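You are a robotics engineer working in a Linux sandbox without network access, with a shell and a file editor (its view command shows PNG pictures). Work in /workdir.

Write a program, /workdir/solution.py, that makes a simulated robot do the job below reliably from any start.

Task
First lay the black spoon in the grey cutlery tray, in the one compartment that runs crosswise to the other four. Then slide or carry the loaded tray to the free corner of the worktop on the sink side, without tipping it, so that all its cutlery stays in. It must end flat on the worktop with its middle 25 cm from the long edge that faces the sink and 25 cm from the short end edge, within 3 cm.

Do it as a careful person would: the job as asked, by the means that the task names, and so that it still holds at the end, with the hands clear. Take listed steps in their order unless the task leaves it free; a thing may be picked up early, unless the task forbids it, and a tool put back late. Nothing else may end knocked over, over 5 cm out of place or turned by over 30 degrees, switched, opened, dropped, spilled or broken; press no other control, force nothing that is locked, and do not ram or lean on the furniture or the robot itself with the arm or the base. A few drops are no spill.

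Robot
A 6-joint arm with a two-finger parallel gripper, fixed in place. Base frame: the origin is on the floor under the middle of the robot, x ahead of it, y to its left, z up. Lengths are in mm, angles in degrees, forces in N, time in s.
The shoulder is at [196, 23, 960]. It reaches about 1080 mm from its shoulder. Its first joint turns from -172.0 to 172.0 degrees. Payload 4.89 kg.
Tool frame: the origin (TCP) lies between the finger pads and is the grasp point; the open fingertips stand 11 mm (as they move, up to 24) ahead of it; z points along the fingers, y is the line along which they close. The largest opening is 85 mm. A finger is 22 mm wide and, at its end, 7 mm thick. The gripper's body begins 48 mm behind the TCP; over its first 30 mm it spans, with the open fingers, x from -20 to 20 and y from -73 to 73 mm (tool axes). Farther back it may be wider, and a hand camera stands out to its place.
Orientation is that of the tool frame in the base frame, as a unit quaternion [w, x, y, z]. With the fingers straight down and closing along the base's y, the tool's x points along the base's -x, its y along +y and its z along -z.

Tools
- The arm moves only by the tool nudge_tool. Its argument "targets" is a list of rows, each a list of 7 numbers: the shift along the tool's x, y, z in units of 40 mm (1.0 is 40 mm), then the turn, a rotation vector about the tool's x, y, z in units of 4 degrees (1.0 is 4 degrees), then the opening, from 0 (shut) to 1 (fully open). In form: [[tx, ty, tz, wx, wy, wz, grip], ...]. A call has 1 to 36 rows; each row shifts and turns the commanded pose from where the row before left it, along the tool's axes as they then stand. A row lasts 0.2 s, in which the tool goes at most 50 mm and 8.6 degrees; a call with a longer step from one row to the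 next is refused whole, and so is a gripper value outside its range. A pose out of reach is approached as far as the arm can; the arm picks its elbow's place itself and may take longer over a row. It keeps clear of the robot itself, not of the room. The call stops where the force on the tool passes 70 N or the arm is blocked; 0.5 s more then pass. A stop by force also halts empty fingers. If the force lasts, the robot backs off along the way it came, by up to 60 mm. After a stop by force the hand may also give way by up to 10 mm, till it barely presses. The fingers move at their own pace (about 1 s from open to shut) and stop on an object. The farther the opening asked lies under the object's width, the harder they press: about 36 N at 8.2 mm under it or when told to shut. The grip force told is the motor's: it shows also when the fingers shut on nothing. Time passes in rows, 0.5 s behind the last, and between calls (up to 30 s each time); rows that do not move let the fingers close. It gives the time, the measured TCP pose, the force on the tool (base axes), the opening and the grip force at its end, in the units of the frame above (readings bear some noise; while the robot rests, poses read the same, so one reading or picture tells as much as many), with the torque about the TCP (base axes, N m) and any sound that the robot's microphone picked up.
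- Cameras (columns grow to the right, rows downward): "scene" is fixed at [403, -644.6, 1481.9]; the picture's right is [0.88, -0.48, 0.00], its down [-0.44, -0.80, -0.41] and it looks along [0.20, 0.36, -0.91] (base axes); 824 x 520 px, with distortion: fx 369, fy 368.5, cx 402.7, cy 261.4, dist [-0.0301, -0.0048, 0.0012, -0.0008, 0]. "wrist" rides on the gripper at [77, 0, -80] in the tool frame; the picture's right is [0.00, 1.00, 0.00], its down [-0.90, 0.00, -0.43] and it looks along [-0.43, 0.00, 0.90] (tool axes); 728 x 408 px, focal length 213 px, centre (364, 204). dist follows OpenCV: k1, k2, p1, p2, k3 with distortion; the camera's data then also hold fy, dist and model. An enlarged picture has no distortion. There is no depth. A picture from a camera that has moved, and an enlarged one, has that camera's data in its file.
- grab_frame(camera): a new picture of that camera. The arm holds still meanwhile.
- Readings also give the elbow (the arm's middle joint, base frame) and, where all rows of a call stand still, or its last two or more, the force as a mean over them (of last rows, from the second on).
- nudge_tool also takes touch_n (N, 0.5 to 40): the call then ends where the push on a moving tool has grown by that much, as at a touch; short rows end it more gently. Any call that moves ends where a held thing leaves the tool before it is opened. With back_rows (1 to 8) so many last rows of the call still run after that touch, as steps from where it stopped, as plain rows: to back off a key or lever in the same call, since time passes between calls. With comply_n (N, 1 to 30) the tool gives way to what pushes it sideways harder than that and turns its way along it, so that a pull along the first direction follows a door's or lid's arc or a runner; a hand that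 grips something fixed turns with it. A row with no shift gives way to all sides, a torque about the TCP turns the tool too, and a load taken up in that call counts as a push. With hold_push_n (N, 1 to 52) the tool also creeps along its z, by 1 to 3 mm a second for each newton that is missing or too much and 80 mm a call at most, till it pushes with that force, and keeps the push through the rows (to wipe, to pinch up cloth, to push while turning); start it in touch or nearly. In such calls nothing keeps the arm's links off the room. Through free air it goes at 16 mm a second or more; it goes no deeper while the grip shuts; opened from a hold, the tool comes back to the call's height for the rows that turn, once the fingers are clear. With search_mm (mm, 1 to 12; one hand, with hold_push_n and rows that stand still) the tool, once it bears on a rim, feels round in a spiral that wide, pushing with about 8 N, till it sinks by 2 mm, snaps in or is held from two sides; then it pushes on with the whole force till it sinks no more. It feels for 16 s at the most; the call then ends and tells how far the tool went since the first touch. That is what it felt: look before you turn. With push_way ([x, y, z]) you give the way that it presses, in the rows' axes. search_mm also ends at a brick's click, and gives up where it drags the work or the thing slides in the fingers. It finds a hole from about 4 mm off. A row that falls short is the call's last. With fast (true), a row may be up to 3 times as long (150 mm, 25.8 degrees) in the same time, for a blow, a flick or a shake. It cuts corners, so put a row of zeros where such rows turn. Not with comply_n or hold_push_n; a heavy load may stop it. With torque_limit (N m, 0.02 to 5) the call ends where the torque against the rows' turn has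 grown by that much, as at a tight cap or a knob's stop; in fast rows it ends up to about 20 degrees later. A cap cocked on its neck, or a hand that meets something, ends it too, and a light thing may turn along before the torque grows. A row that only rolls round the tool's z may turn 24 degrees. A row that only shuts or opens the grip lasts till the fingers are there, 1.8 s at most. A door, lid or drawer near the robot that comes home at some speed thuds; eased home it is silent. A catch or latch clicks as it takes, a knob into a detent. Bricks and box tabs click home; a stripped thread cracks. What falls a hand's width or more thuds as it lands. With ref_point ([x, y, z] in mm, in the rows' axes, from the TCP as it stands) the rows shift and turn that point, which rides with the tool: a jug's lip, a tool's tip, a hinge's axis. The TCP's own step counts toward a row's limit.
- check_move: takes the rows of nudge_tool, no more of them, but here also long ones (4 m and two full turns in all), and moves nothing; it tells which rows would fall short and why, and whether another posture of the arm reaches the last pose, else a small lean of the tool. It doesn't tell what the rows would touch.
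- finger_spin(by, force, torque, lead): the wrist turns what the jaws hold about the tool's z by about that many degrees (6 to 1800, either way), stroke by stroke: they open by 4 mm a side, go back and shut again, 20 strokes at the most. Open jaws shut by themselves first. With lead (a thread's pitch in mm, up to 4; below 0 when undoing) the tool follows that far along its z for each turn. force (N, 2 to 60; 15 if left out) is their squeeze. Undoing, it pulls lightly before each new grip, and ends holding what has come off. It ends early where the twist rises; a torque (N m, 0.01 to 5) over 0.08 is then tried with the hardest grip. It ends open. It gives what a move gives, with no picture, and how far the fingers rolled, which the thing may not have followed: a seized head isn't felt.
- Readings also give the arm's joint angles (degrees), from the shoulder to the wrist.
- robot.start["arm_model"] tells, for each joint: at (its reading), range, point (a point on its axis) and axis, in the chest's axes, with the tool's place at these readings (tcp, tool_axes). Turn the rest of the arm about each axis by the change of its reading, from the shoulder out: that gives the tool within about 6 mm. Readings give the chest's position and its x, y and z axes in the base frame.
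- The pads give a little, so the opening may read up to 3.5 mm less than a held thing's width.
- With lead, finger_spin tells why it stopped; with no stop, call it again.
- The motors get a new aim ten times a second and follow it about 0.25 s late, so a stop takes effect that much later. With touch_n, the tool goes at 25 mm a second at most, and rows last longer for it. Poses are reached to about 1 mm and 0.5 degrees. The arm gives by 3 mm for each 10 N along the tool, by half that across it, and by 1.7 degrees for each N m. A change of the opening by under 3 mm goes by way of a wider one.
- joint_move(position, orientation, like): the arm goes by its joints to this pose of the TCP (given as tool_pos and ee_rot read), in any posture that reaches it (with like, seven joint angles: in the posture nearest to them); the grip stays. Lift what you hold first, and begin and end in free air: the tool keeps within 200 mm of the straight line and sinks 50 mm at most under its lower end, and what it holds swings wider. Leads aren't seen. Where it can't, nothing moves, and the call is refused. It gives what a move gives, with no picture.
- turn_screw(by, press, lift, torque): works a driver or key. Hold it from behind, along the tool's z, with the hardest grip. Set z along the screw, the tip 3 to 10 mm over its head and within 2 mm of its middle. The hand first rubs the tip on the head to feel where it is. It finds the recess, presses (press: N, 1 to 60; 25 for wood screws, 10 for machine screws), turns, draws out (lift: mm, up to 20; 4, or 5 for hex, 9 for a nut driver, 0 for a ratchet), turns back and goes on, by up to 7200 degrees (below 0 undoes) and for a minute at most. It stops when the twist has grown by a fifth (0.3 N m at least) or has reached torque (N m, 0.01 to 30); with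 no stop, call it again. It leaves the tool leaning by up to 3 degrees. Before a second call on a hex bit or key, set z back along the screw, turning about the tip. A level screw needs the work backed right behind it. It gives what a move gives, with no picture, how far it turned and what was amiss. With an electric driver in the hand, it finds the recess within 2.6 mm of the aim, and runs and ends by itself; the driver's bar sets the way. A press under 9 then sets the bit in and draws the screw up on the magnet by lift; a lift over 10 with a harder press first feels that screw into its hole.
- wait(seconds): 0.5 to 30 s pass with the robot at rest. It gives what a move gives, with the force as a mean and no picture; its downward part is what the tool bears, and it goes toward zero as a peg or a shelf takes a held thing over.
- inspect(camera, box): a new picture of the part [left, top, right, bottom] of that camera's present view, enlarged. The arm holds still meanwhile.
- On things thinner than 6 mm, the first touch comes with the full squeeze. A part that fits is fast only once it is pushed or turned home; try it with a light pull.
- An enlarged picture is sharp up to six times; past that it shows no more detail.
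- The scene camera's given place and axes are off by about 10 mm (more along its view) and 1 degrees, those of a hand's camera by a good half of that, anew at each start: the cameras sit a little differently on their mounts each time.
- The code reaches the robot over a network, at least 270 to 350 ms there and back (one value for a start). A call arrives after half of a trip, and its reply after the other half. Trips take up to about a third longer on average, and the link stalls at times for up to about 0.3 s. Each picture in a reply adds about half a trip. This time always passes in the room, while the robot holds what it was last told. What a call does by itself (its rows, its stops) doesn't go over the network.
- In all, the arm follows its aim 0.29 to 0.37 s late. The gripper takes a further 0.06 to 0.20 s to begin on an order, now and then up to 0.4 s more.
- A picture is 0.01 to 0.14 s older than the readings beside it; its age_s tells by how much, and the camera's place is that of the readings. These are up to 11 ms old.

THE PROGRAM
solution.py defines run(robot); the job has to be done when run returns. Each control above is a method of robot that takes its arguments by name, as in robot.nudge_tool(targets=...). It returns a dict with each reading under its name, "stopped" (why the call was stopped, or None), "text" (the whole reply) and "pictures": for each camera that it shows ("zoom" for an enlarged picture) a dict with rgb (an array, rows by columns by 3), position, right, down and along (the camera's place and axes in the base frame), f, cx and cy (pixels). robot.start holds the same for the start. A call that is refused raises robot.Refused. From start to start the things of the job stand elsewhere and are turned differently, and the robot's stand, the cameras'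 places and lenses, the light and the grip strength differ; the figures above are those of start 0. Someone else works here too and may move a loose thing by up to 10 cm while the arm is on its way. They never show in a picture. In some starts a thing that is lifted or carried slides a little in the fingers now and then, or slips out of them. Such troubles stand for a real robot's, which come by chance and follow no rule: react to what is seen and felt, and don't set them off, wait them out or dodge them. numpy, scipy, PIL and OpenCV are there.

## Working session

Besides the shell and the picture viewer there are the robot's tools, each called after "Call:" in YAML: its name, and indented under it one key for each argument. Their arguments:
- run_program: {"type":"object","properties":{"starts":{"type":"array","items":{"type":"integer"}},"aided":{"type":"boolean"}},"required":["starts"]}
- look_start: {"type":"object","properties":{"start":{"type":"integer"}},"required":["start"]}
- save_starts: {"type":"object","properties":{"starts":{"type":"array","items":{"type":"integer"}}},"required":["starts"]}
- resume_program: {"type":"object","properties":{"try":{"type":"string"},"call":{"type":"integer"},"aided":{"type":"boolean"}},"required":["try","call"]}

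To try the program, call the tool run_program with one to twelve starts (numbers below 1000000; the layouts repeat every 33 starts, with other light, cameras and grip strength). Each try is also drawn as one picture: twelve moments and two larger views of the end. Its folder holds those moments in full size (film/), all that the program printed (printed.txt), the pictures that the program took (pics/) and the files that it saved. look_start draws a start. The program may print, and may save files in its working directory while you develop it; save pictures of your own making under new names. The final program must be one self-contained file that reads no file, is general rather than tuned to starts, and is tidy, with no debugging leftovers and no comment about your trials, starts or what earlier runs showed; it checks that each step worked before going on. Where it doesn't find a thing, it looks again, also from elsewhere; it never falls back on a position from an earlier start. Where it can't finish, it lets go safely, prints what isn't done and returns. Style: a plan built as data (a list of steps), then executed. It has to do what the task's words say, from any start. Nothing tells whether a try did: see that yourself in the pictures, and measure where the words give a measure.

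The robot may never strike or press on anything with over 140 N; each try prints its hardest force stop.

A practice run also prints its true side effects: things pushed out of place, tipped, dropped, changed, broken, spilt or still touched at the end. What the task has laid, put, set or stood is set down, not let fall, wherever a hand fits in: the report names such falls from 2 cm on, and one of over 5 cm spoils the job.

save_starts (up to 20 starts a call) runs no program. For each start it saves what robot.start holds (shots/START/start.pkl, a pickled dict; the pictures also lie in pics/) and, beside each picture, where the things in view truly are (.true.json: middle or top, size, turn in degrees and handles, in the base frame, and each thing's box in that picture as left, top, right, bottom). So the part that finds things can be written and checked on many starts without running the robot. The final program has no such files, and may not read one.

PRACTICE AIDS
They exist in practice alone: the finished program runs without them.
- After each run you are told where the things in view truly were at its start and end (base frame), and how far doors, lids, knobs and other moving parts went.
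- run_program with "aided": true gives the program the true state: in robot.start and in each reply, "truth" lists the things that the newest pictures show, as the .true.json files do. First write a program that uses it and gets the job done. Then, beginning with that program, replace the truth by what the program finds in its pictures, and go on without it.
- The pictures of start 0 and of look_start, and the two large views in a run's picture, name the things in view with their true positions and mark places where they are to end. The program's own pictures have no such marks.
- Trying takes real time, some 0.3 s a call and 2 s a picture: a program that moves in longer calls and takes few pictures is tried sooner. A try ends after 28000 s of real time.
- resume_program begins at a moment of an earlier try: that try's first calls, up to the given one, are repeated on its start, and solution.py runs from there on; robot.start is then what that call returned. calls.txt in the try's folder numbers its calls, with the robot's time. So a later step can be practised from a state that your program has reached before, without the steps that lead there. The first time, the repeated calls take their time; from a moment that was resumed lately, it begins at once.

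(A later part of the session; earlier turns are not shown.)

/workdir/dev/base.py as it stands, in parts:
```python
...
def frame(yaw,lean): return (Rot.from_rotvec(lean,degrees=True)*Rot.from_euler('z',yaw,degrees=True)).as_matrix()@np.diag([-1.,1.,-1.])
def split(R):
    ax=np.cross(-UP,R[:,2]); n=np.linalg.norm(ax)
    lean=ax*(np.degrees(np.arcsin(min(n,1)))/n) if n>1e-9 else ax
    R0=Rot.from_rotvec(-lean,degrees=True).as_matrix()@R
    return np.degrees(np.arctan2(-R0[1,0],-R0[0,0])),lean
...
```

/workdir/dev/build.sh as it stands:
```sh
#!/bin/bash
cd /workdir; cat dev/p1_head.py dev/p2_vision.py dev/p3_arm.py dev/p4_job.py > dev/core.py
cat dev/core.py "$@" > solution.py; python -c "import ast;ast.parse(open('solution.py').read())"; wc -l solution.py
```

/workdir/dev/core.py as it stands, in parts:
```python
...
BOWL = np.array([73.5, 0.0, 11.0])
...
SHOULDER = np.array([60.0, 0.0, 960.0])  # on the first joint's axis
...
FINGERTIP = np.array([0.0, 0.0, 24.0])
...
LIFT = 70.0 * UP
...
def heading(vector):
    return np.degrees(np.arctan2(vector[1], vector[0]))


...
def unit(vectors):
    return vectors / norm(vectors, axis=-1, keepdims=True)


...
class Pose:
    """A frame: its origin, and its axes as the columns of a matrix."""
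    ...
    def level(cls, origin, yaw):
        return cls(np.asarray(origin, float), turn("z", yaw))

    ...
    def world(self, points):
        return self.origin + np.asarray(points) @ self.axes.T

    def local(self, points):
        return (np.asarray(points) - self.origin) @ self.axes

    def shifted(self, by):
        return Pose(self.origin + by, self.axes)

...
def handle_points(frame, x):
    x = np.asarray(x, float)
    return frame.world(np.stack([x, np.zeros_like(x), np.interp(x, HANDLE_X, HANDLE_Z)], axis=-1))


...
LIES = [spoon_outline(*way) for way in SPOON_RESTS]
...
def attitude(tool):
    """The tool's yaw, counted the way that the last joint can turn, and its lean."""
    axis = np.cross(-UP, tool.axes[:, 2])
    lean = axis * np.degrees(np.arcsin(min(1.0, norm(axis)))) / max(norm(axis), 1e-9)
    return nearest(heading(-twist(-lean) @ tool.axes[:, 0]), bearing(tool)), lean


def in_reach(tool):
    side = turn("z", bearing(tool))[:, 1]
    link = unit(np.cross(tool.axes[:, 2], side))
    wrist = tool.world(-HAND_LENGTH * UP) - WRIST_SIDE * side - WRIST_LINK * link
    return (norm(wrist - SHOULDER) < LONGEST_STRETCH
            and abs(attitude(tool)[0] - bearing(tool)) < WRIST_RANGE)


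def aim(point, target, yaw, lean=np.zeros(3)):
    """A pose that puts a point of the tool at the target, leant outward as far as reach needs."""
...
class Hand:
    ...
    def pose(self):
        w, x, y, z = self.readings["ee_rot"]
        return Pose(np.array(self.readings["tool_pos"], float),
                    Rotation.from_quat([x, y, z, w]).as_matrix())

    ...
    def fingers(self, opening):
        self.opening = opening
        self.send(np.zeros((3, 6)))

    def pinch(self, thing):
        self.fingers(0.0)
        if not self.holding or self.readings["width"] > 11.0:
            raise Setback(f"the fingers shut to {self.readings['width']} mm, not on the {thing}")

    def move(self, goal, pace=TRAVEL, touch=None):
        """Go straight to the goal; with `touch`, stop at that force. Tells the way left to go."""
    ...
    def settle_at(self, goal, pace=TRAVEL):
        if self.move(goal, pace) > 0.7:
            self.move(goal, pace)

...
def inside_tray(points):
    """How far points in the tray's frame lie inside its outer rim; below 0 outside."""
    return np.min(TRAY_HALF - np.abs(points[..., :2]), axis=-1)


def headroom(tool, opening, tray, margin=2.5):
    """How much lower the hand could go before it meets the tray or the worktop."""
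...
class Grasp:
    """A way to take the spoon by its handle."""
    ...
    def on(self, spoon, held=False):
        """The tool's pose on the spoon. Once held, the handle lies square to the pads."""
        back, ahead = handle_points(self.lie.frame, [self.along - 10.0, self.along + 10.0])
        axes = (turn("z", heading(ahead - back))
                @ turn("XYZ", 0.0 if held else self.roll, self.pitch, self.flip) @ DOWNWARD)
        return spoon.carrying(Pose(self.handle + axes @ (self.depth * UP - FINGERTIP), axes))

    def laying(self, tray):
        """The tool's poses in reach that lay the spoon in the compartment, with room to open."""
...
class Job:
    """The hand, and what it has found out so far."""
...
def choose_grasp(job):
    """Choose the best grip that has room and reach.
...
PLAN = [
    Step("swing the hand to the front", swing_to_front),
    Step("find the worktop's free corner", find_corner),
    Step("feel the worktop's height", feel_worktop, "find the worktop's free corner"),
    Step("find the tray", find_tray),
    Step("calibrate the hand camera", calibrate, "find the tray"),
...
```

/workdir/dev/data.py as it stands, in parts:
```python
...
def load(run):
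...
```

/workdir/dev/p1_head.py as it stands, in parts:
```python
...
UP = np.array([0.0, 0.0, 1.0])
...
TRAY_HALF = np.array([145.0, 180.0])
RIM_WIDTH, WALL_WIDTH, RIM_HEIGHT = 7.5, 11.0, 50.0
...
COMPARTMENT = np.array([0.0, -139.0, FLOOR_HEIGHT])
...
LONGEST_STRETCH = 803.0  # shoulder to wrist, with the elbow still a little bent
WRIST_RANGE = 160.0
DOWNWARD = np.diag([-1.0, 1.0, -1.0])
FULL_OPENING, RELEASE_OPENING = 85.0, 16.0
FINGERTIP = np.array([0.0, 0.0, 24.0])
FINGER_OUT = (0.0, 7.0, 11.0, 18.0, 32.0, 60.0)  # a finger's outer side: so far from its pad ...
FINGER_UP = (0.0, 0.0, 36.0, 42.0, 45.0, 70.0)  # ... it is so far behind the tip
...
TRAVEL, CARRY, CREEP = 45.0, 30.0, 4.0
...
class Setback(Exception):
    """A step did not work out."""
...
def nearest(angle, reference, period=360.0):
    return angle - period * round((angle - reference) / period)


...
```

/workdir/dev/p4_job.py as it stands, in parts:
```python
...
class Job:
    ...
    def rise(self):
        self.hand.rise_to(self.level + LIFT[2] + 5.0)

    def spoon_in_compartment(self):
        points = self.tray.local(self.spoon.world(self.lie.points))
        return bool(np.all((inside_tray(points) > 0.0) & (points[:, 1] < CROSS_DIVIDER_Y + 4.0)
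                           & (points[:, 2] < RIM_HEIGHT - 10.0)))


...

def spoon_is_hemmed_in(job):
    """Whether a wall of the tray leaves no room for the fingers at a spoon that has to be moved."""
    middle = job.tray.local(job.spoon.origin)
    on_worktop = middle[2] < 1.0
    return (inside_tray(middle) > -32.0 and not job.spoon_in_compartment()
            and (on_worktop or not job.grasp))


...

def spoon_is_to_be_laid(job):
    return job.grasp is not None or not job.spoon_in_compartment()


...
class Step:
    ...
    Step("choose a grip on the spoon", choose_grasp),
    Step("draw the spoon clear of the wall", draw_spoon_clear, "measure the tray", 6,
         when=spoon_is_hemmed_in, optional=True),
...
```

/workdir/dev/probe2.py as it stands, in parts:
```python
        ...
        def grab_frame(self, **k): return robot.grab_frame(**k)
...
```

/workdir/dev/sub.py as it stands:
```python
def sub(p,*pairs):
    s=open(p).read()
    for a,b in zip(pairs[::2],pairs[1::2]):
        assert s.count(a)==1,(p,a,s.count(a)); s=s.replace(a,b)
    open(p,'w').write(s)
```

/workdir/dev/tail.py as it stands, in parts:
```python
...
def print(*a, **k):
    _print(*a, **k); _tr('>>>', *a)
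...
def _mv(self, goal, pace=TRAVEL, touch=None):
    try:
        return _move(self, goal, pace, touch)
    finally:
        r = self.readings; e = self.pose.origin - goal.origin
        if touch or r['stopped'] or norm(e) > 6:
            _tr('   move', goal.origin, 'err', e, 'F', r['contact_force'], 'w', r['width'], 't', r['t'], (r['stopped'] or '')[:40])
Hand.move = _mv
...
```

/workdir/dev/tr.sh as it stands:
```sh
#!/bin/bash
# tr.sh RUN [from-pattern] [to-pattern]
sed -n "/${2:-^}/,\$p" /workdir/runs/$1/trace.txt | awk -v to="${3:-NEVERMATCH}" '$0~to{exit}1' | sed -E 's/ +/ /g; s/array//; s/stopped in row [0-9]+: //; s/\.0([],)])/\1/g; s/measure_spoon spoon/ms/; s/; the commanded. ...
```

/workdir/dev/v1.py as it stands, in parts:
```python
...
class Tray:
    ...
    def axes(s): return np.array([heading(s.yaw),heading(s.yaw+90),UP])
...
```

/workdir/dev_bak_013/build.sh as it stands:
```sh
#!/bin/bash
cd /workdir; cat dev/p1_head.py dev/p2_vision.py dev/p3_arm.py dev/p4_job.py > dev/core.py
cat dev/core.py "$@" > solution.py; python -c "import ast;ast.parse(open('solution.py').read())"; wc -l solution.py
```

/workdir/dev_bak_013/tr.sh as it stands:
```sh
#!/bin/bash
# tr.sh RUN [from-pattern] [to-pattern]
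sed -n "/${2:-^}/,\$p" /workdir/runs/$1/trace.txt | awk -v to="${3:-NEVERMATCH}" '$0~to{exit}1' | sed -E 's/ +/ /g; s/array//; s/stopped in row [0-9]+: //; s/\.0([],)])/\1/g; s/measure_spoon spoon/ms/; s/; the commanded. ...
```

View /workdir/runs/047_start184/film.png

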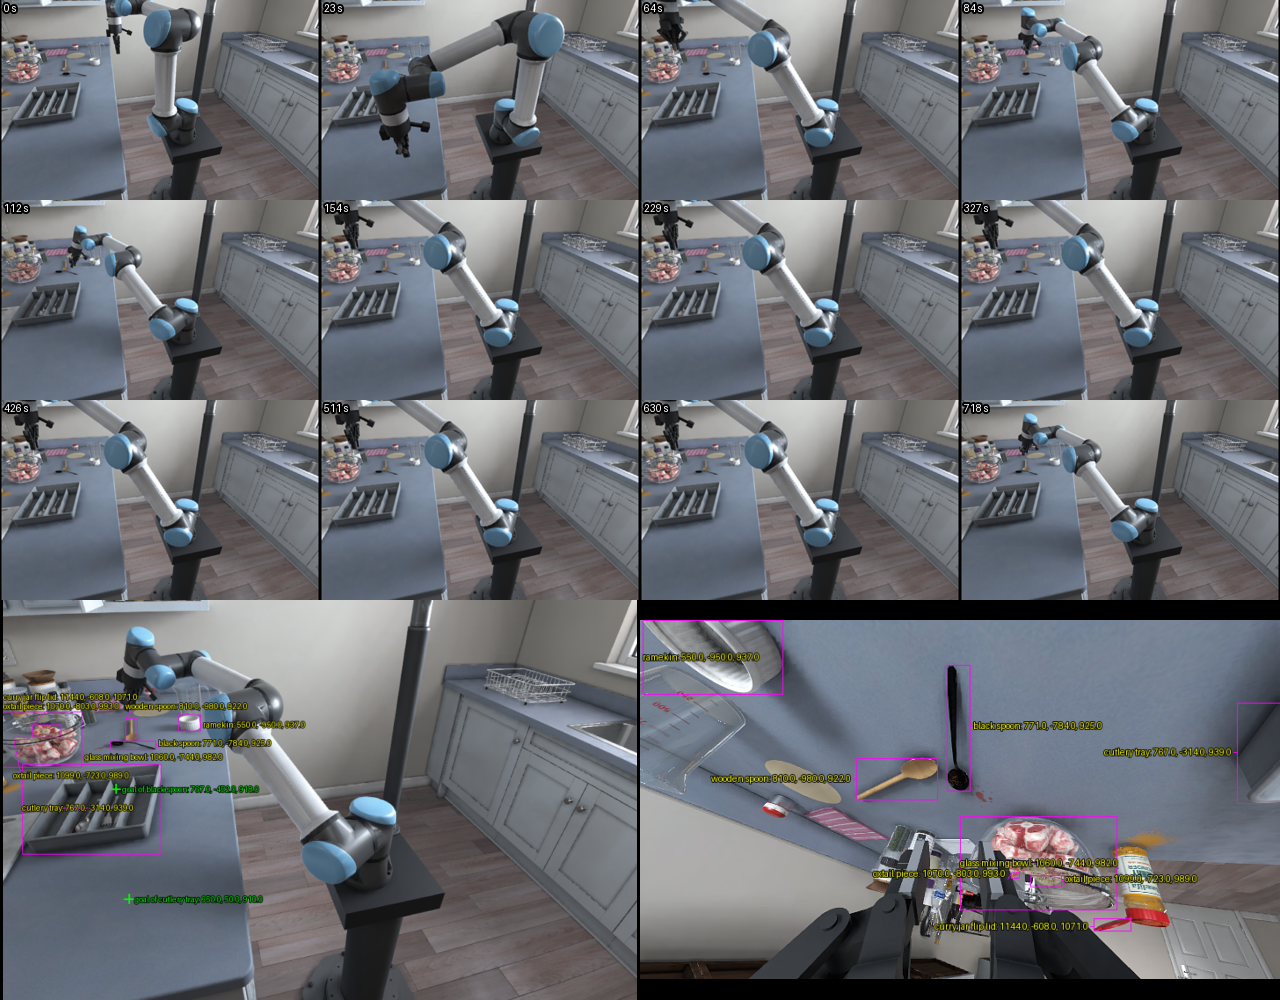

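```bash
cd /workdir; cat dev/moves.py; echo ------; cat dev/reach.py; echo -----; python - <<'E'
import pickle,numpy as np
L=pickle.load(open('dev/layouts.pkl','rb'))
print(type(L), len(L)); 
it = L.items() if isinstance(L,dict) else enumerate(L)
for k,v in list(it)[:2]: print(k,v)
E
cat dev/p2_vision.py | sed -n 1,140p
```

```text
import json,sys
for r in sys.argv[1:]:
    L=json.load(open('runs/'+r+'/log.json')); last=None; print('==',r)
    for i,e in enumerate(L):
        T=e['truth']; t=T.get('cutlery tray'); s=T.get('black spoon')
        k=(t and ([int(v) for v in t['centre']],t['yaw'],t.get('tilt')),s and ([int(v) for v in s['centre']],s['yaw'],s['tilt']))
        if k!=last: print(i,e['name'],*k)
        last=k
------
import numpy as np,json
import sys; sys.path.insert(0,'dev')
from lib_motion import *
def stretch(p,R):
    a=R[:,2]; W=p-242*a-[60,0,960]
    phi=np.arctan2(W[1],W[0])-np.arcsin(127/np.hypot(W[0],W[1]))
    n=np.array([-np.sin(phi),np.cos(phi),0]); u=np.cross(a,n); u/=np.linalg.norm(u)
    return np.linalg.norm(W-127*n-100*u),np.degrees(phi)
print(stretch(np.array([279.5,-486.1,1146.3]),down(0)), np.sqrt(425**2+392**2+2*425*392*np.cos(np.radians(86.2))))
for s in range(33):
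    T={t['name']:t for t in json.load(open(f'shots/{s}/pics/000_scene.true.json'))['things']}
    c=np.array(T['black spoon']['centre']); y=T['black spoon']['yaw']; d=np.array([np.cos(np.radians(y)),np.sin(np.radians(y)),0])
    out=[]
    p=c+[0,0,20]
    if stretch(p,down(0))[0]<770: continue
    for lim in (800,810):
        best=None
        for so in (-20,0,20):
            for lean in sorted(range(-45,46),key=abs):
                R=down(y,lean); p=c+[0,0,-2]+so*d-24*R[:,2]
                if stretch(p,R)[0]<lim:
                    if best is None or abs(lean)<abs(best[1]): best=(so,lean)
                    break
        out.append(best)
    print(s,c,y,round(np.degrees(np.arctan2(c[1],c[0]-60))),round(stretch(c+[0,0,20],down(0))[0]),out)
-----
<class 'list'> 33
0 (400.0, 350.0, [672.0, -284.0], [549.0, -566.0], 11.0)
1 (350.0, 400.0, [589.0, -252.0], [599.0, -540.0], -46.0)
# ---------------------------------------------------------------- seeing

class View:
    """A picture of the hand camera, with layers that hardly depend on the light."""

    def __init__(self, picture, mount):
        self.picture = picture
        rgb = cv2.GaussianBlur(picture["rgb"].astype(np.float32), (0, 0), 0.6) + 8.0
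        grey, log = rgb.mean(axis=2), np.log(rgb)
        bright = grey / cv2.GaussianBlur(grey, (0, 0), 8.0)
        blue = 3.0 * (log[..., 2] - log[..., 0])
        self.layers = {"light": log.mean(axis=2), "spoon": -bright, "worktop": blue,
                       "tray": bright - blue}
        self.told = Pose(np.asarray(picture["position"], float),
                         np.column_stack([picture[k] for k in ("right", "down", "along")]))
        self.camera = self.mounted(mount).camera

    def mounted(self, mount):
        """The same view, with the camera shifted and turned on its mount."""
        view = copy.copy(self)
        view.camera = self.told.carrying(Pose(mount[:3], twist(mount[3:])))
        return view

    def project(self, points):
        rays = self.camera.local(points)
        centre = np.array([self.picture["cx"], self.picture["cy"]]) - 0.5
        return self.picture["f"] * rays[..., :2] / np.maximum(rays[..., 2:], 1e-3) + centre

    def sample(self, layer, points):
        """The layer's values where these points show; NaN where they are out of sight."""
        pixels = np.clip(self.project(points), -9.0, 9999.0).astype(np.float32)
        values = cv2.remap(self.layers[layer][:FREE_ROWS], pixels.reshape(-1, *pixels.shape[-2:]),
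                           None, cv2.INTER_LINEAR, borderValue=np.nan)
        return values.reshape(pixels.shape[:-1])

    def plan_grid(self, height, yaw, cell, radius):
        """A level square grid of points under the camera, at that height."""
        ticks = np.arange(-radius, radius + cell / 2, cell)
        x, y = np.meshgrid(ticks, ticks, indexing="ij")
        under = Pose.level([*self.camera.origin[:2], height], yaw)
        return under.world(np.dstack([x, y, np.zeros_like(x)]))


@dataclass(frozen=True)
class Outline:
    """Short pieces of edge on a thing; across each, the layer falls along the normal."""
    layer: str
    points: np.ndarray
    normals: np.ndarray
    groups: np.ndarray  # each group of pieces has to match by itself
    piece: float
    least_fall: float
    far_side_only: bool  # a piece shows only where its normal points away from the camera
    step_worth: float  # of a piece on any step in brightness, since sunlight can reverse an edge


def straight_edges(layer, lines, piece=30.0):
    """An outline of lines (axis of the normal, its sign, place, from, to, height)."""
    points, normals = [], []
    for axis, sign, place, start, end, height in lines:
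        count = round((end - start) / piece)
        for along in start + (np.arange(count) + 0.5) * (end - start) / count:
            points.append([along, place, height] if axis else [place, along, height])
            normals.append(sign * np.eye(3)[axis])
    normals = np.array(normals)
    return Outline(layer, np.array(points), normals, normals[:, 0] != 0.0, piece, 0.04, True, 0.8)


def tray_outline():
    rim, divider, half_thick = RIM_HEIGHT - 3.0, DIVIDER_HEIGHT - 2.5, 1.9  # edges are rounded
    lines = []
    for sign in (-1, 1):
        for axis in (0, 1):
            side = TRAY_HALF[1 - axis] - 18.0
            lines.append((axis, sign, sign * TRAY_HALF[axis], -side, side, rim))
            lines.append((axis, -sign, sign * (TRAY_HALF[axis] - RIM_WIDTH), -side, side, rim))
        lines += [(0, sign, x + sign * half_thick, -103.0, 165.0, divider) for x in DIVIDERS_X]
        lines.append((1, sign, CROSS_DIVIDER_Y + sign * half_thick, -135.0, 135.0, divider))
    return straight_edges("tray", lines)


def corner_outline():
    lines = [(0, -1, 0.0, -400.0, -40.0, -3.0), (1, 1, 0.0, 40.0, 400.0, -3.0)]
    return straight_edges("worktop", lines)


def handle_points(frame, x):
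    x = np.asarray(x, float)
    return frame.world(np.stack([x, np.zeros_like(x), np.interp(x, HANDLE_X, HANDLE_Z)], axis=-1))


@dataclass(frozen=True)
class Lie(Outline):
    """The spoon's outline from above, for one way of resting on a surface."""
    frame: Pose  # the spoon's own frame, from the surface
    spine: np.ndarray  # points along the handle's middle
    bowl: np.ndarray  # points within the bowl


def spoon_outline(roll, pitch, height):
    frame = Pose(height * UP, turn("YX", pitch, roll))
    _, flat, edgewise = frame.axes[1]
    x = np.arange(-88.0, 40.0, 11.0)
    spine = handle_points(frame, x)
    left = unit(np.cross(UP, handle_points(frame, x + 1.0) - spine))
    half = np.hypot(flat * np.interp(x, HANDLE_X, HANDLE_HALF_WIDTH), 1.5 * edgewise)[:, None]

    around = np.radians(np.arange(-135.0, 136.0, 18.0))
    circle = np.column_stack([np.cos(around), np.sin(around), np.zeros_like(around)])
    radii = np.full_like(circle, BOWL_RADII[0])
    radii[:, 1] = np.hypot(flat * BOWL_RADII[1], BOWL[2] * edgewise * (edgewise * around < 0.0))
    rim = frame.world(BOWL) + circle * radii

    points = np.vstack([spine + half * left, spine - half * left, rim])
    return Lie("spoon", points, np.vstack([left, -left, unit(circle / radii)]),
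               np.zeros(len(points)), 6.0, 0.06, False, 0.0,
               frame, spine, 0.7 * rim + 0.3 * rim.mean(axis=0))


TRAY, CORNER = tray_outline(), corner_outline()
LIES = [spoon_outline(*way) for way in SPOON_RESTS]


@dataclass(frozen=True)
class Edges:
    """The pieces of an outline that are in sight in one view, and the edges found near them."""
    points: np.ndarray
    groups: np.ndarray
    pixels: np.ndarray
    normals: np.ndarray  # in the picture
    scale: np.ndarray  # pixels per mm across the edge
    found: np.ndarray
    least_worth: np.ndarray  # what a piece counts for even if no edge of its own is found

    def misfit(self, view, pose):
        return np.sum((view.project(pose.world(self.points)) - self.pixels) * self.normals, axis=1)

    def match(self, view, pose):
        """The share of pieces that lie on an edge, in the worst group."""
        hit = self.found & (np.abs(self.misfit(view, pose)) < np.maximum(1.6, 2.8 * self.scale))
```

```bash
cd /workdir; cat > dev/t_far.py <<'E'
import sys,pickle; sys.path.insert(0,'dev')
from core import *
np.set_printoptions(precision=1, suppress=True, linewidth=200)
L=pickle.load(open('dev/layouts.pkl','rb'))
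class R: start={}
def mk(tray, sp, yaw):
    j=Job(R()); j.level=914.; j.tray=Pose.level([*tray,914.],0.); j.spoon=Pose.level([*sp,914.],yaw); j.lie=LIES[0]; return j
if __name__=='__main__':
    from multiprocessing import Pool
    def one(k):
        a,b,tray,sp,yaw=L[k]; rng=np.random.default_rng(k); bad=[]; n=0; lean=[]
        for ang in range(0,360,30):
            for d in (70,100):
                p=np.array(sp)+d*np.array([np.cos(np.radians(ang)),np.sin(np.radians(ang))])
                j=mk(tray,p,yaw+rng.uniform(-15,15))
                pts=j.tray.local(j.spoon.world(j.lie.points))
                if inside_tray(pts).max()>-5: continue
                n+=1; choose_grasp(j)
                if not j.grasp: bad.append((ang,d,round(norm(p-[60,0]))))
                else: lean.append(max(abs(j.grasp.pitch),abs(j.grasp.roll)))
        return k,sp,yaw,round(norm(np.array(sp)-[60,0])),n,max(lean),bad
    with Pool(8) as P:
        for r in P.map(one,range(33)): print(*r)
E
nproc; time python dev/t_far.py
```

```text
2
0 [549.0, -566.0] 11.0 748 19 0 []
1 [599.0, -540.0] -46.0 763 16 6 []
2 [636.0, -588.0] 62.0 823 22 18 []
3 [507.0, -703.0] 48.0 833 19 24 []
4 [686.0, -694.0] -6.0 935 24 36 []
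5 [408.0, -690.0] 98.0 773 24 6 []
6 [514.0, -595.0] 174.0 748 24 0 []
7 [495.0, -768.0] 14.0 883 20 36 []
8 [540.0, -731.0] 53.0 875 24 30 []
9 [546.0, -526.0] -162.0 716 23 0 []
10 [649.0, -640.0] -160.0 870 15 25.0 []
11 [405.0, -763.0] -92.0 837 24 18 []
12 [547.0, -641.0] -49.0 805 24 12 []
13 [480.0, -624.0] 157.0 752 23 12 []
14 [519.0, -617.0] -71.0 769 23 6 []
15 [649.0, -608.0] -16.0 847 15 18 []
16 [421.0, -605.0] -151.0 705 21 5.0 []
17 [767.0, -664.0] -173.0 970 24 36 [(300, 100, 1066), (330, 100, 1068)]
18 [437.0, -604.0] 42.0 712 24 0 []
19 [702.0, -730.0] -21.0 972 24 36 [(300, 100, 1070), (330, 100, 1067)]
20 [500.0, -514.0] -17.0 677 24 0 []
21 [419.0, -646.0] 101.0 739 24 0 []
22 [639.0, -781.0] 95.0 972 24 36 [(300, 100, 1072), (330, 100, 1065)]
23 [578.0, -600.0] 119.0 793 17 6 []
24 [530.0, -527.0] -45.0 706 17 0 []
25 [533.0, -667.0] 163.0 818 24 12 []
26 [433.0, -447.0] -106.0 582 20 5.0 []
27 [689.0, -602.0] 174.0 871 24 30 []
28 [588.0, -622.0] 133.0 816 17 12 []
29 [542.0, -666.0] 145.0 822 24 12 []
30 [569.0, -622.0] 123.0 804 24 12 []
31 [413.0, -568.0] -61.0 669 23 6 []
32 [537.0, -718.0] 66.0 862 24 24 []
real	9m1.135s
user	17m14.633s
sys	0m0.998s
```

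```bash
cd /workdir; python - <<'E'
import glob,json,numpy as np
# displacements of the spoon seen in traced runs (before any grip)
out=[]
for f in sorted(glob.glob('runs/*/log.json')):
    try: L=json.load(open(f))
    except Exception: continue
    last=None
    for e in L:
        s=e.get('truth',{}).get('black spoon')
        if not s: continue
        if e['name'] in('carry_spoon',) or 'carry_spoon' in e.get('stack',[]): break
        c=np.array(s['centre']); 
        if last is not None and np.linalg.norm(c-last[0])>15:
            out.append((f.split('/')[1],last[0][:2],(c-last[0]).round(),round(s['yaw']-last[1]),e['name'])); break
        last=(c,s['yaw'])
for o in out: print(*o, round(np.linalg.norm(o[2])))
E
```

```text
006_start0 [ 549. -566.] [ 0.  0. 29.] 0 lifted 29
007_start1 [ 599. -540.] [-54. -14.   0.] -17 pregrasp 56
007_start10 [ 649. -640.] [ 0.  0. 31.] 0 lifted 31
007_start15 [ 639. -606.] [ 0.  0. 29.] 0 lifted 29
007_start17 [ 766. -655.] [-1. -1. 30.] 0 lifted 30
007_start19 [ 702. -729.] [ 0. -1. 30.] 0 lifted 30
007_start2 [ 636. -588.] [-1. -1. 29.] 0 lifted 29
007_start22 [ 647. -792.] [ 0. -2. 31.] 0 lifted 31
007_start3 [ 507. -703.] [-17. -84.   0.] -1 pregrasp 86
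007_start4 [ 686. -693.] [ 0.  1. 30.] 0 lifted 30
007_start7 [ 495. -768.] [87. 25.  0.] 0 pregrasp 91
011_start1 [ 599. -540.] [-44.  54.   0.] 32 find_tray 70
011_start15 [ 649. -608.] [-33.  40.   0.] 19 find_tray 52
011_start17 [ 767. -664.] [  2. -47.   0.] 5 grip_spoon 47
011_start19 [ 702. -730.] [ 65. 274.   4.] 23 check_spoon 282
011_start22 [ 639. -781.] [ 41. 366.   4.] 84 find_tray 368
011_start7 [ 495. -768.] [-56. 157.   4.] -13 check_spoon 167
013_start12 [ 547. -641.] [ 95. 230.   0.] 60 find_tray 249
013_start2 [ 636. -588.] [84. 22.  0.] -9 grip_spoon 87
013_start5 [ 408. -690.] [176. 184.   0.] 61 find_tray 255
013_start6 [ 514. -595.] [38.  7.  0.] 5 find_tray 39
013_start8 [ 540. -731.] [-15.  58.   0.] 2 grip_spoon 60
013_start9 [ 546. -526.] [ 32. 131.  26.] 11 find_tray 137
014_start12 [ 534. -626.] [101. 167.   0.] 52 find_tray 195
014_start16 [ 421. -605.] [26. 53.  0.] -9 grip_spoon 59
015_start2 [ 636. -588.] [-79. -44.   0.] 4 grip_spoon 90
015_start8 [ 540. -731.] [-23.   9.   0.] -8 find_tray 25
017_start10 [ 649. -640.] [96.  6.  0.] 4 grip_spoon 96
017_start11 [ 405. -763.] [20. 56.  0.] 1 grip_spoon 59
017_start21 [ 419. -646.] [-17. -50.   0.] 7 grip_spoon 53
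017_start24 [ 530. -527.] [-22.  20.   0.] 0 find_tray 30
032_start126 [ 690. -602.] [  3. -55.   0.] 1 grip_spoon 55
032_start2005 [ 533. -667.] [21. -4.  0.] 3 find_tray 21
032_start2059 [ 480. -624.] [-23. -46.   0.] 2 grip_spoon 51
032_start2061 [ 649. -608.] [ 11. -80.   0.] -9 grip_spoon 81
032_start2100 [ 418. -646.] [-11. -77.   6.] 3 grip_spoon 78
032_start2154 [ 546. -526.] [-48. -21.   0.] 1 grip_spoon 52
033_start133 [ 599. -540.] [-62. -14.   0.] -1 grip_spoon 64
033_start2027 [ 519. -617.] [-73.  38.   0.] -9 grip_spoon 82
033_start2030 [ 767. -664.] [-52.  55.   0.] -1 grip_spoon 76
033_start2048 [ 636. -588.] [ 49. -22.   0.] -1 grip_spoon 54
033_start2061 [ 649. -608.] [-91. -17.   0.] -3 grip_spoon 93
033_start2097 [ 437. -604.] [ 46. -59.   0.] -10 grip_spoon 75
034_start2034 [ 418. -646.] [-18.  54.   0.] 1 grip_spoon 57
034_start2114 [ 636. -588.] [-89.  -3.   0.] 10 grip_spoon 89
034_start2143 [ 408. -556.] [ 50. -52.   0.] 0 find_tray 72
034_start2149 [ 686. -694.] [78. 38.  0.] 5 grip_spoon 87
034_start2154 [ 557. -522.] [45. 57.  0.] -2 find_tray 73
034_start2157 [ 547. -641.] [51.  6.  0.] 8 grip_spoon 51
037_start158 [ 433. -447.] [12. 33.  0.] 2 find_tray 35
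037_start2037 [ 523. -519.] [-39. -84.   0.] 0 grip_spoon 93
037_start2046 [ 549. -566.] [-14. -74.   0.] -11 grip_spoon 75
037_start2108 [ 542. -666.] [-37. -24.   0.] 12 grip_spoon 44
037_start2147 [ 636. -588.] [-81.  41.   0.] 10 grip_spoon 91
045_start158 [ 433. -447.] [-31. -72.   0.] -2 grip_spoon 78
045_start2114 [ 636. -588.] [-18. -30.   0.] -2 find_tray 35
046_start175 [ 648. -639.] [-47.  21.   0.] -1 grip_spoon 51
```

```bash
cd /workdir; cat > dev/t_far2.py <<'E'
import sys; sys.path.insert(0,'dev')
from t_far import *
cases=[(19,[771,-784],-26)]
for k in (17,19,22):
    a,b,tray,sp,yaw=L[k]; d=unit(np.array(sp)-[60.,0])
    for dy in (-12,12): cases.append((k,np.array(sp)+105*d,yaw+dy))
for k,p,yaw in cases:
    j=mk(L[k][2],p,yaw); out=[]
    ok=[]
    for way in itertools.product((20.,5.,-30.,-50.,-70.),(8.,4.,1.),(30.,),range(-48,49,6),(0.,-10.,10.,-17.,17.,-25.,25.),(0.,180.)):
        g=Grasp(j.lie,*way)
        if g.depth<3.5: continue
        t=g.on(j.spoon)
        if in_reach(t.shifted(LIFT)) and headroom(t,g.opening,j.tray)>0.5: ok.append((way,any(g.laying(j.tray))))
    best=min(ok,key=lambda o:np.hypot(o[0][3],1.5*o[0][4]),default=None)
    ends=[j.spoon.world(j.lie.frame.world(BOWL)), j.spoon.world(handle_points(j.lie.frame,-75.))]
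    e=min(ends,key=lambda q:norm(q-SHOULDER))
    try: t=aim(FINGERTIP,e+LIFT,heading(e-SHOULDER)); ln=norm(attitude(t)[1]); hr=headroom(t.shifted(-LIFT),0.,j.tray)
    except Setback: ln=hr=None
    print(k,np.array(p),yaw,'n',len(ok),'layable',sum(o[1] for o in ok),'best',best,'| press','bowl' if e is ends[0] else 'handle',ln,hr)
E
time python dev/t_far2.py
```

```text
19 [ 771 -784] -26 n 4 layable 0 best ((-30.0, 8.0, 30.0, -42, 0.0, 0.0), False) | press handle 27.999999999999996 0.08581280935516133
17 [ 843.5 -735.9] -185.0 n 0 layable 0 best None | press bowl 34.0 4.848878061821779
17 [ 843.5 -735.9] -161.0 n 0 layable 0 best None | press bowl 41.99999999999999 3.6395633300526242
19 [ 771.3 -808.8] -33.0 n 2 layable 0 best ((-30.0, 8.0, 30.0, -48, 0.0, 0.0), False) | press handle 30.000000000000004 -0.25
19 [ 771.3 -808.8] -9.0 n 0 layable 0 best None | press handle 34.0 -0.9011219381782212
22 [ 701.5 -865.3] 83.0 n 0 layable 0 best None | press bowl 35.99999999999999 4.5343622247828534
22 [ 701.5 -865.3] 107.0 n 0 layable 0 best None | press bowl 32.0 5.170888093434769
real	0m7.645s
user	0m7.658s
sys	0m0.112s
```

```bash
cd /workdir; cp dev/p4_job.py dev/p4_047.py; python - <<'E'
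import sys; sys.path.insert(0,'dev')
from sub import sub
s=open('dev/p4_job.py').read()
a=s.index('def spoon_is_hemmed_in'); b=s.index('def spoon_is_to_be_laid')
new='''def draw_spoon(job, point, spot, pull, lean=np.zeros(3), press=0.5):
    """Set a point of the shut fingertips on a spot of the spoon, draw it along and look again."""
    hand = job.hand
    farther = max(spot, spot + pull, key=lambda place: norm(place - SHOULDER))
    yaw = nearest(heading(pull), heading(spot), 180.0)
    above = aim(point, farther + LIFT, yaw, lean).shifted(spot - farther)
    hand.fingers(0.0)
    hand.settle_at(above)
    if hand.move(above.shifted(-LIFT - BOWL[2] * UP), CREEP, touch=3.0) > 35.0:
        raise Setback("the fingertips met something above the spoon")
    hand.move(hand.pose.shifted(-press * UP), CREEP)
    hand.move(hand.pose.shifted(pull), CREEP, touch=10.0)
    job.rise()
    for look_again in (find_tray, find_spoon, choose_grasp):
        look_again(job)


def spoon_is_too_far(job):
    return not job.grasp and norm(job.spoon.origin - SHOULDER) > EASY_REACH


def draw_spoon_nearer(job):
    """Draw the spoon toward the robot by its bowl, or by its handle where that is much nearer."""
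    bowl = job.spoon.world(job.lie.frame.world(BOWL))
    handle = job.spoon.world(handle_points(job.lie.frame, -60.0))
    inward = unit((SHOULDER - job.spoon.origin) * [1.0, 1.0, 0.0])
    spot = handle if (handle - bowl) @ inward > 40.0 else bowl
    draw_spoon(job, FINGER_HEEL, spot, 110.0 * inward, press=1.5)
    if spoon_is_too_far(job):
        raise Setback("it is still out of reach")


def spoon_is_hemmed_in(job):
    """Whether a wall of the tray leaves no room for the fingers at a spoon that has to be moved."""
    middle = job.tray.local(job.spoon.origin)
    on_worktop = middle[2] < 1.0
    return (inside_tray(middle) > -32.0 and not job.spoon_in_compartment()
            and (on_worktop or not job.grasp))


def draw_spoon_clear(job):
    """Draw the spoon by its bowl away from the wall beside it."""
    bowl = job.spoon.world(job.lie.frame.world(BOWL))
    middle = job.tray.local(job.spoon.origin)
    if inside_tray(middle) > RIM_WIDTH / 2.0:
        away, lean = job.tray.axes[:, 1] * np.sign(COMPARTMENT[1] - middle[1]), 0.0
        pull = away * ((job.tray.world(COMPARTMENT) - bowl) @ away + 10.0)
    else:
        axis = np.argmax(np.abs(middle[:2]) - TRAY_HALF)
        away, lean = job.tray.axes[:, axis] * np.sign(middle[axis]), 15.0
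        pull = away * 60.0
    draw_spoon(job, FINGERTIP, bowl, pull, lean * np.cross(UP, away))
    if spoon_is_hemmed_in(job):
        raise Setback("there is still no room beside it")


'''
open('dev/p4_job.py','w').write(s[:a]+new+s[b:])
sub('dev/p4_job.py','''    Step("draw the spoon clear of the wall"''','''    Step("draw the spoon within reach", draw_spoon_nearer, "measure the tray", 4,
         when=spoon_is_too_far),
    Step("draw the spoon clear of the wall"''')
sub('dev/p1_head.py','''WRIST_RANGE = 160.0
''','''EASY_REACH = 980.0  # shoulder to a thing on the worktop that the leaning hand can still grip
WRIST_RANGE = 160.0
''','''FINGER_OUT =''','''FINGER_HEEL = np.array([11.0, 0.0, 24.0])  # the fingertips' edge on the camera's side
FINGER_OUT =''')
E
grep -n "grip the spoon\|^3[0-9] \|^4[0-9] " runs/047_start184/calls.txt | head -30
cat > dev/t_cont.py <<'E'
E
dev/build.sh dev/tail.py; python - <<'E'
import re
s=open('/workdir/runs/047_start184/calls.txt').read().splitlines(); print(s[30:48])
E
```

```text
30:30 81.7 s grab_frame
31:31 83.6 s nudge_tool
32:32 83.9 s grab_frame
33:33 98.1 s nudge_tool
34:34 100.1 s nudge_tool
35:35 100.3 s grab_frame
36:36 102.1 s nudge_tool
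37:37 103.6 s nudge_tool
38:38 108.6 s nudge_tool
39:39 108.9 s grab_frame
40:40 111.4 s nudge_tool
41:41 115.1 s nudge_tool
42:42 115.4 s grab_frame
43:43 118.8 s nudge_tool
44:44 119.1 s grab_frame
45:45 124.6 s nudge_tool
46:46 124.9 s grab_frame
47:47 126.9 s nudge_tool
48:48 127.2 s grab_frame
49:49 153.9 s nudge_tool
1123 solution.py
['31 83.6 s nudge_tool', '32 83.9 s grab_frame', '33 98.1 s nudge_tool', '34 100.1 s nudge_tool', '35 100.3 s grab_frame', '36 102.1 s nudge_tool', '37 103.6 s nudge_tool', '38 108.6 s nudge_tool', '39 108.9 s grab_frame', '40 111.4 s nudge_tool', '41 115.1 s nudge_tool', '42 115.4 s grab_frame', '43 118.8 s nudge_tool', '44 119.1 s grab_frame', '45 124.6 s nudge_tool', '46 124.9 s grab_frame', '47 126.9 s nudge_tool', '48 127.2 s grab_frame']
```

Call:
resume_program:
  try: "047_start184"
  call: 42
  aided: true

```text
start 184: the program ran to its end; ended at 370 s after 96 calls; force stops 0; side effects: none; picture: runs/048_start184/film.png
truly, at the start (base frame, mm): black spoon middle [702.0, -730.0, 925.0], turned -21.0 degrees; tray top [767.0, -452.0, 918.0], turned 180.0 degrees; cutlery tray middle [767.0, -314.0, 939.0], turned 180.0 degrees; peninsula worktop top [815.0, -470.0, 914.0], turned 180.0 degrees
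truly, at the end (base frame, mm): black spoon middle [647.0, -80.0, 929.0], turned 4.0 degrees; tray top [648.0, -88.0, 918.0], turned 180.0 degrees; cutlery tray middle [649.0, 50.0, 939.0], turned 180.0 degrees; peninsula worktop top [815.0, -470.0, 914.0], turned 180.0 degrees; dessert spoon middle [683.0, 83.0, 927.0], turned 90.0 degrees; fork middle [631.0, 83.0, 929.0], turned 90.0 degrees; fork middle [599.0, 84.0, 929.0], turned 90.0 degrees; plastic board middle [1040.0, -180.0, 919.0], turned -88.0 degrees
truly, parts that move: curry jar flip lid turns from 0 (shut) to 170 (open) degrees: 152 at the start, 152 to 152 on the way, 152 at the end; curry jar inner flap turns from 0 (shut) to 110 (open) degrees: -0 at the start, -0 to -0 on the way, -0 at the end; kitchen scale tare button slides from 0 (shut) to 2 (open) mm: -0 at the start, -0 to -0 on the way, -0 at the end
The tray's middle is 250 mm from the long edge and 248 mm from the end edge.
Done: the spoon lies in the crosswise compartment and the tray stands at the corner.
```

```bash
cd /workdir; dev/tr.sh 048_start184 "find the spoon" "look at the tray again"; python dev/moves.py 048_start184
```

```text
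find the spoon t 177.3
 #10 sight []
 #11 sight ('spoon0', ([-3.1, 2.6, -0.7, -0.3, 0. ]), 1)
 #13 ms ('spoon0', ([-2.8, 1.7, -0.7, -0.2, 0. ]), 1, 0.59, 0)
choose a grip on the spoon t 190.2
 Grasp None
draw the spoon within reach t 190.2
 move [ 712.4 -753.1 937. ] err [-0.4 0.5 12.4] F [0, 0.2, 0.1] w 0.0 t 213.8 the force on the tool
 move [ 638.3 -671. 949.1] err [ 0.5 -0.3 -0.4] F [-0.1, -1, -0.6] w 0.0 t 222.2 
 #14 locate tray [-0.3 0.5 -0.9 -0.1] 74 0.99
 #15 sight ('spoon0', ([-1.8, 1.6, -0.7, -0.4, 0. ]), 1)
 #17 ms ('spoon0', ([-2.1, 1.4, -0.7, -0.4, 0. ]), 1, 0.61, 0)
grip the spoon t 238.0
 #18 confirm spoon0 [-1.8 1.2 -0.7 -0.2 0. ] 28 1.0 shift 0.4 
 move [ 750.3 -765.9 944.9] err [ 0.6 -1.3 0.8] F [-0.2, -0.3, 0.1] w 14.1 t 263.3 
 #19 confirm spoon0 [-3.1 -1.5 -0.7 -2. 0. ] 6 0.83 shift 3.9 
 width 3.0
carry the spoon to the tray t 265.7
 #20 confirm tray [ 1.8 -0.8 -0.2 -0.6] 18 1.0 shift 2.4 
lay the spoon in the compartment t 273.7
 move [ 746.5 -453.6 965.2] err [-0.8 -0.7 -0.1] F [0.6, -0.6, 0.1] w 3.0 t 279.1 
see the spoon in the compartment t 283.1
 #21 locate tray [ 0.2 0.6 -0.6 -0.1] 74 0.99
 #22 sight ('spoon0', ([ 2.3, -0.5, -4.7, -1. , 18. ]), 0.85)
 #24 ms ('spoon0', ([ 0.1, -0.4, -0.7, -0.6, 18. ]), 0.88, 1.42, 4)
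== 048_start184
0 find_corner ([767, -314, 939], 180.0, 0) ([771, -784, 925], -26.0, 0)
14 draw_spoon_nearer ([767, -314, 939], 180.0, 0) ([768, -782, 925], -26.0, 0)
19 grip_spoon ([767, -314, 939], 180.0, 0) ([768, -783, 925], -26.0, 0)
20 carry_spoon ([767, -314, 939], 180.0, 0) ([766, -442, 1019], 9.0, 91)
21 check_spoon ([767, -314, 939], -180.0, 0) ([766, -445, 929], 4.0, 18)
28 check_tray ([649, 50, 939], 180.0, 0) ([647, -80, 929], 4.0, 17)
```

View /workdir/runs/048_start184/film.png

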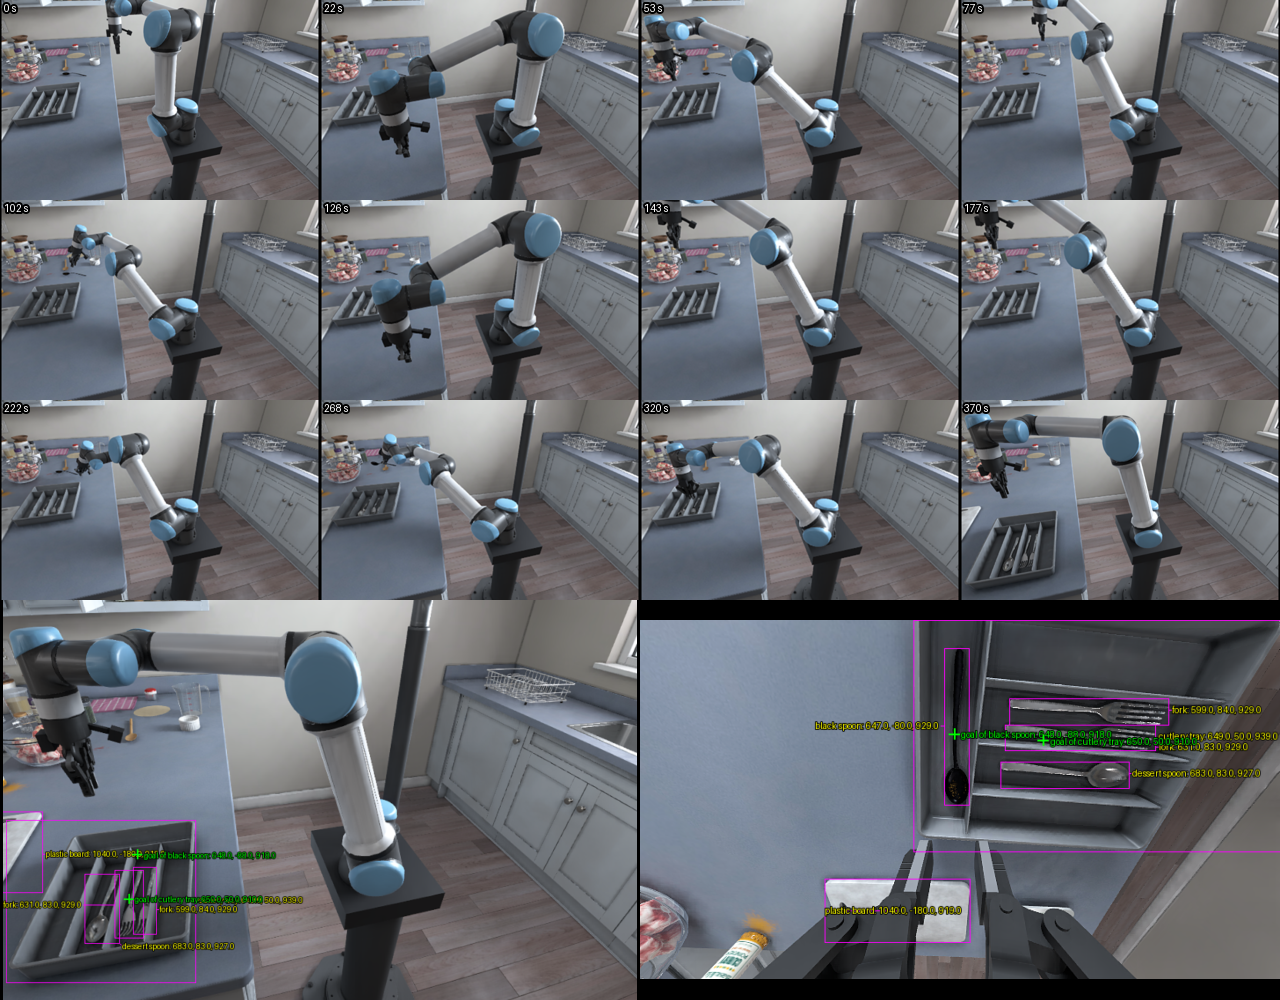

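```bash
cd /workdir; grep -n "" runs/048_start184/calls.txt | awk -F: '{print $2}' | awk '$2>190 && $2<226'; cat > dev/t_drag.py <<'E'


def run(robot):
    job = Job(robot); hand = job.hand; job.level, hand.opening = 914.0, 0.0
    def rep(tag):
        r = robot.grab_frame(camera='wrist'); s = [t for t in r['truth'] if t['name'] == 'black spoon']
        print(tag, hand.readings['tool_pos'], hand.readings['contact_force'], s and (s[0]['centre'], s[0]['yaw'], s[0]['tilt']))
    rep('start')
    inward = unit((SHOULDER - hand.pose.origin) * [1.0, 1.0, 0.0])
    hand.move(hand.pose.shifted(-3.0 * UP), CREEP); rep('pressed')
    for d in (4, 4, 8, 16, 32, 32):
        hand.move(hand.pose.shifted(d * inward), CREEP, touch=10.0); rep(d)
    job.rise(); rep('up')
E
dev/build.sh dev/t_drag.py
```

```text
73 190.2 s nudge_tool
74 190.5 s grab_frame
75 205.6 s nudge_tool
76 207.5 s nudge_tool
77 209.0 s nudge_tool
78 213.8 s nudge_tool
79 215.2 s nudge_tool
80 222.2 s nudge_tool
81 224.5 s nudge_tool
1063 solution.py
```

Call:
resume_program:
  try: "048_start184"
  call: 78
  aided: true

```text
start 184: the program ran to its end; ended at 233 s after 17 calls; force stops 0; side effects: none; picture: runs/049_start184/film.png
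truly, at the start (base frame, mm): black spoon middle [702.0, -730.0, 925.0], turned -21.0 degrees; tray top [767.0, -452.0, 918.0], turned 180.0 degrees; cutlery tray middle [767.0, -314.0, 939.0], turned 180.0 degrees; peninsula worktop top [815.0, -470.0, 914.0], turned 180.0 degrees
truly, at the end (base frame, mm): black spoon middle [767.0, -781.0, 925.0], turned -26.0 degrees; tray top [767.0, -452.0, 918.0], turned 180.0 degrees; cutlery tray middle [767.0, -314.0, 939.0], turned 180.0 degrees; ramekin middle [550.0, -950.0, 937.0], turned 180.0 degrees; wooden spoon middle [810.0, -980.0, 922.0], turned 100.0 degrees; glass mixing bowl middle [1060.0, -744.0, 982.0], turned -180.0 degrees; fork middle [717.0, -281.0, 929.0], turned 90.0 degrees; fork middle [749.0, -281.0, 929.0], turned 90.0 degrees; oxtail piece middle [1070.0, -803.0, 993.0], turned -107.0 degrees
truly, parts that move: curry jar inner flap turns from 0 (shut) to 110 (open) degrees: -0 at the start, -0 to -0 on the way, -0 at the end; curry jar flip lid turns from 0 (shut) to 170 (open) degrees: 152 at the start, 152 to 152 on the way, 152 at the end
start [711.9, -752.6, 949.5] [0.5, 0.6, 0.2] ([771.0, -784.0, 925.0], -26.0, 0)
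pressed [712.2, -752.0, 949.1] [0.3, 0.6, 4.2] ([771.0, -783.0, 925.0], -26.0, 3)
4 [710.1, -749.1, 948.6] [0.7, 0.0, 4.6] ([772.0, -782.0, 925.0], -26.0, 11)
4 [706.7, -746.4, 947.8] [-0.2, -0.4, 2.7] ([772.0, -781.0, 925.0], -26.0, 16)
8 [701.7, -740.5, 947.0] [0.0, -0.3, 2.1] ([769.0, -777.0, 925.0], -26.0, 22)
16 [691.8, -728.4, 946.6] [-0.5, 0.3, 0.1] ([767.0, -781.0, 925.0], -26.0, 0)
32 [671.4, -704.5, 946.9] [-0.3, 1.3, 0.3] ([767.0, -781.0, 925.0], -26.0, 0)
32 [649.8, -679.5, 946.8] [-0.3, 0.3, 0.3] ([767.0, -781.0, 925.0], -26.0, 0)
up [649.5, -678.5, 1008.8] [0.0, 0.3, 1.1] ([767.0, -781.0, 925.0], -26.0, 0)
```

```bash
cd /workdir; python - <<'E'
import sys; sys.path.insert(0,'dev')
from sub import sub
s=open('dev/p4_job.py').read()
a=s.index('def draw_spoon(job'); b=s.index('def spoon_is_to_be_laid')
new='''def draw_spoon(job, above, pull, opening=0.0):
    """Go down from this pose, into the bowl or round the handle, draw the spoon and look again."""
    hand = job.hand
    hand.fingers(opening)
    hand.settle_at(above)
    if hand.move(above.shifted(-LIFT - BOWL[2] * UP), CREEP, touch=3.0) > 35.0:
        raise Setback("the fingertips met something above the spoon")
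    if opening:
        hand.pinch("spoon")
    hand.move(hand.pose.shifted(pull + (2.0 if opening else -0.5) * UP), CREEP, touch=10.0)
    hand.fingers(opening)
    job.rise()
    for look_again in (find_tray, find_spoon, choose_grasp):
        look_again(job)


def spoon_is_too_far(job):
    return not job.grasp and norm(job.spoon.origin - SHOULDER) > EASY_REACH


def draw_spoon_nearer(job):
    """Draw the spoon toward the robot: by its handle if that points this way, else by its bowl."""
    inward = unit((SHOULDER - job.spoon.origin) * [1.0, 1.0, 0.0])
    to_bowl = job.spoon.axes[:, 0]
    if to_bowl @ inward < -0.3:
        handle = job.spoon.world(handle_points(job.lie.frame, -50.0))
        above = aim(FINGER_HEEL, handle + LIFT, job.spoon.yaw, 25.0 * np.cross(to_bowl, UP))
        draw_spoon(job, above, 110.0 * inward, 20.0)
    else:
        bowl = job.spoon.world(job.lie.frame.world(BOWL))
        draw_spoon(job, aim(FINGER_HEEL, bowl + LIFT, heading(-inward)), 110.0 * inward)
    if spoon_is_too_far(job):
        raise Setback("it is still out of reach")


def spoon_is_hemmed_in(job):
    """Whether a wall of the tray leaves no room for the fingers at a spoon that has to be moved."""
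    middle = job.tray.local(job.spoon.origin)
    on_worktop = middle[2] < 1.0
    return (inside_tray(middle) > -32.0 and not job.spoon_in_compartment()
            and (on_worktop or not job.grasp))


def draw_spoon_clear(job):
    """Draw the spoon by its bowl away from the wall beside it."""
    bowl = job.spoon.world(job.lie.frame.world(BOWL))
    middle = job.tray.local(job.spoon.origin)
    if inside_tray(middle) > RIM_WIDTH / 2.0:
        away, lean = job.tray.axes[:, 1] * np.sign(COMPARTMENT[1] - middle[1]), 0.0
        pull = away * ((job.tray.world(COMPARTMENT) - bowl) @ away + 10.0)
    else:
        axis = np.argmax(np.abs(middle[:2]) - TRAY_HALF)
        away, lean = job.tray.axes[:, axis] * np.sign(middle[axis]), 15.0
        pull = away * 60.0
    farther = max(bowl, bowl + pull, key=lambda point: norm(point - SHOULDER))
    yaw = nearest(heading(away), heading(bowl), 180.0)
    above = aim(FINGERTIP, farther + LIFT, yaw, lean * np.cross(UP, away)).shifted(bowl - farther)
    draw_spoon(job, above, pull)
    if spoon_is_hemmed_in(job):
        raise Setback("there is still no room beside it")


'''
open('dev/p4_job.py','w').write(s[:a]+new+s[b:])
E
cat > dev/t_shove.py <<'E'


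_shoved = []
def _shove(job):
    """Probe: move the spoon outward with the robot itself until it lies about 1075 from the shoulder."""
    if _shoved: return
    _shoved.append(1)
    for _ in range(3):
        d = 1075.0 - norm(job.spoon.origin - SHOULDER)
        if d < 12: break
        out = unit((job.spoon.origin - SHOULDER) * [1.0, 1.0, 0.0]); to_bowl = job.spoon.axes[:, 0]
        if to_bowl @ out > 0.3:
            p = job.spoon.world(handle_points(job.lie.frame, -50.0))
            above = aim(FINGER_HEEL, p + d * out + LIFT, job.spoon.yaw, 25.0 * np.cross(to_bowl, UP)).shifted(-d * out)
            draw_spoon(job, above, d * out, 20.0)
        else:
            p = job.spoon.world(job.lie.frame.world(BOWL))
            above = aim(FINGER_HEEL, p + (d + 10) * out + LIFT, heading(out)).shifted(-(d + 10) * out)
            draw_spoon(job, above, (d + 10) * out)
        print('shoved to', job.spoon.origin, round(job.spoon.yaw), round(norm(job.spoon.origin - SHOULDER)), 'grasp', job.grasp and list(vars(job.grasp).values())[1:])
PLAN.insert([s.name for s in PLAN].index('choose a grip on the spoon') + 1, Step('shove', _shove, 'measure the tray'))
E
dev/build.sh dev/tail.py dev/t_shove.py; awk 'length>100' dev/core.py
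```

```text
1150 solution.py
```

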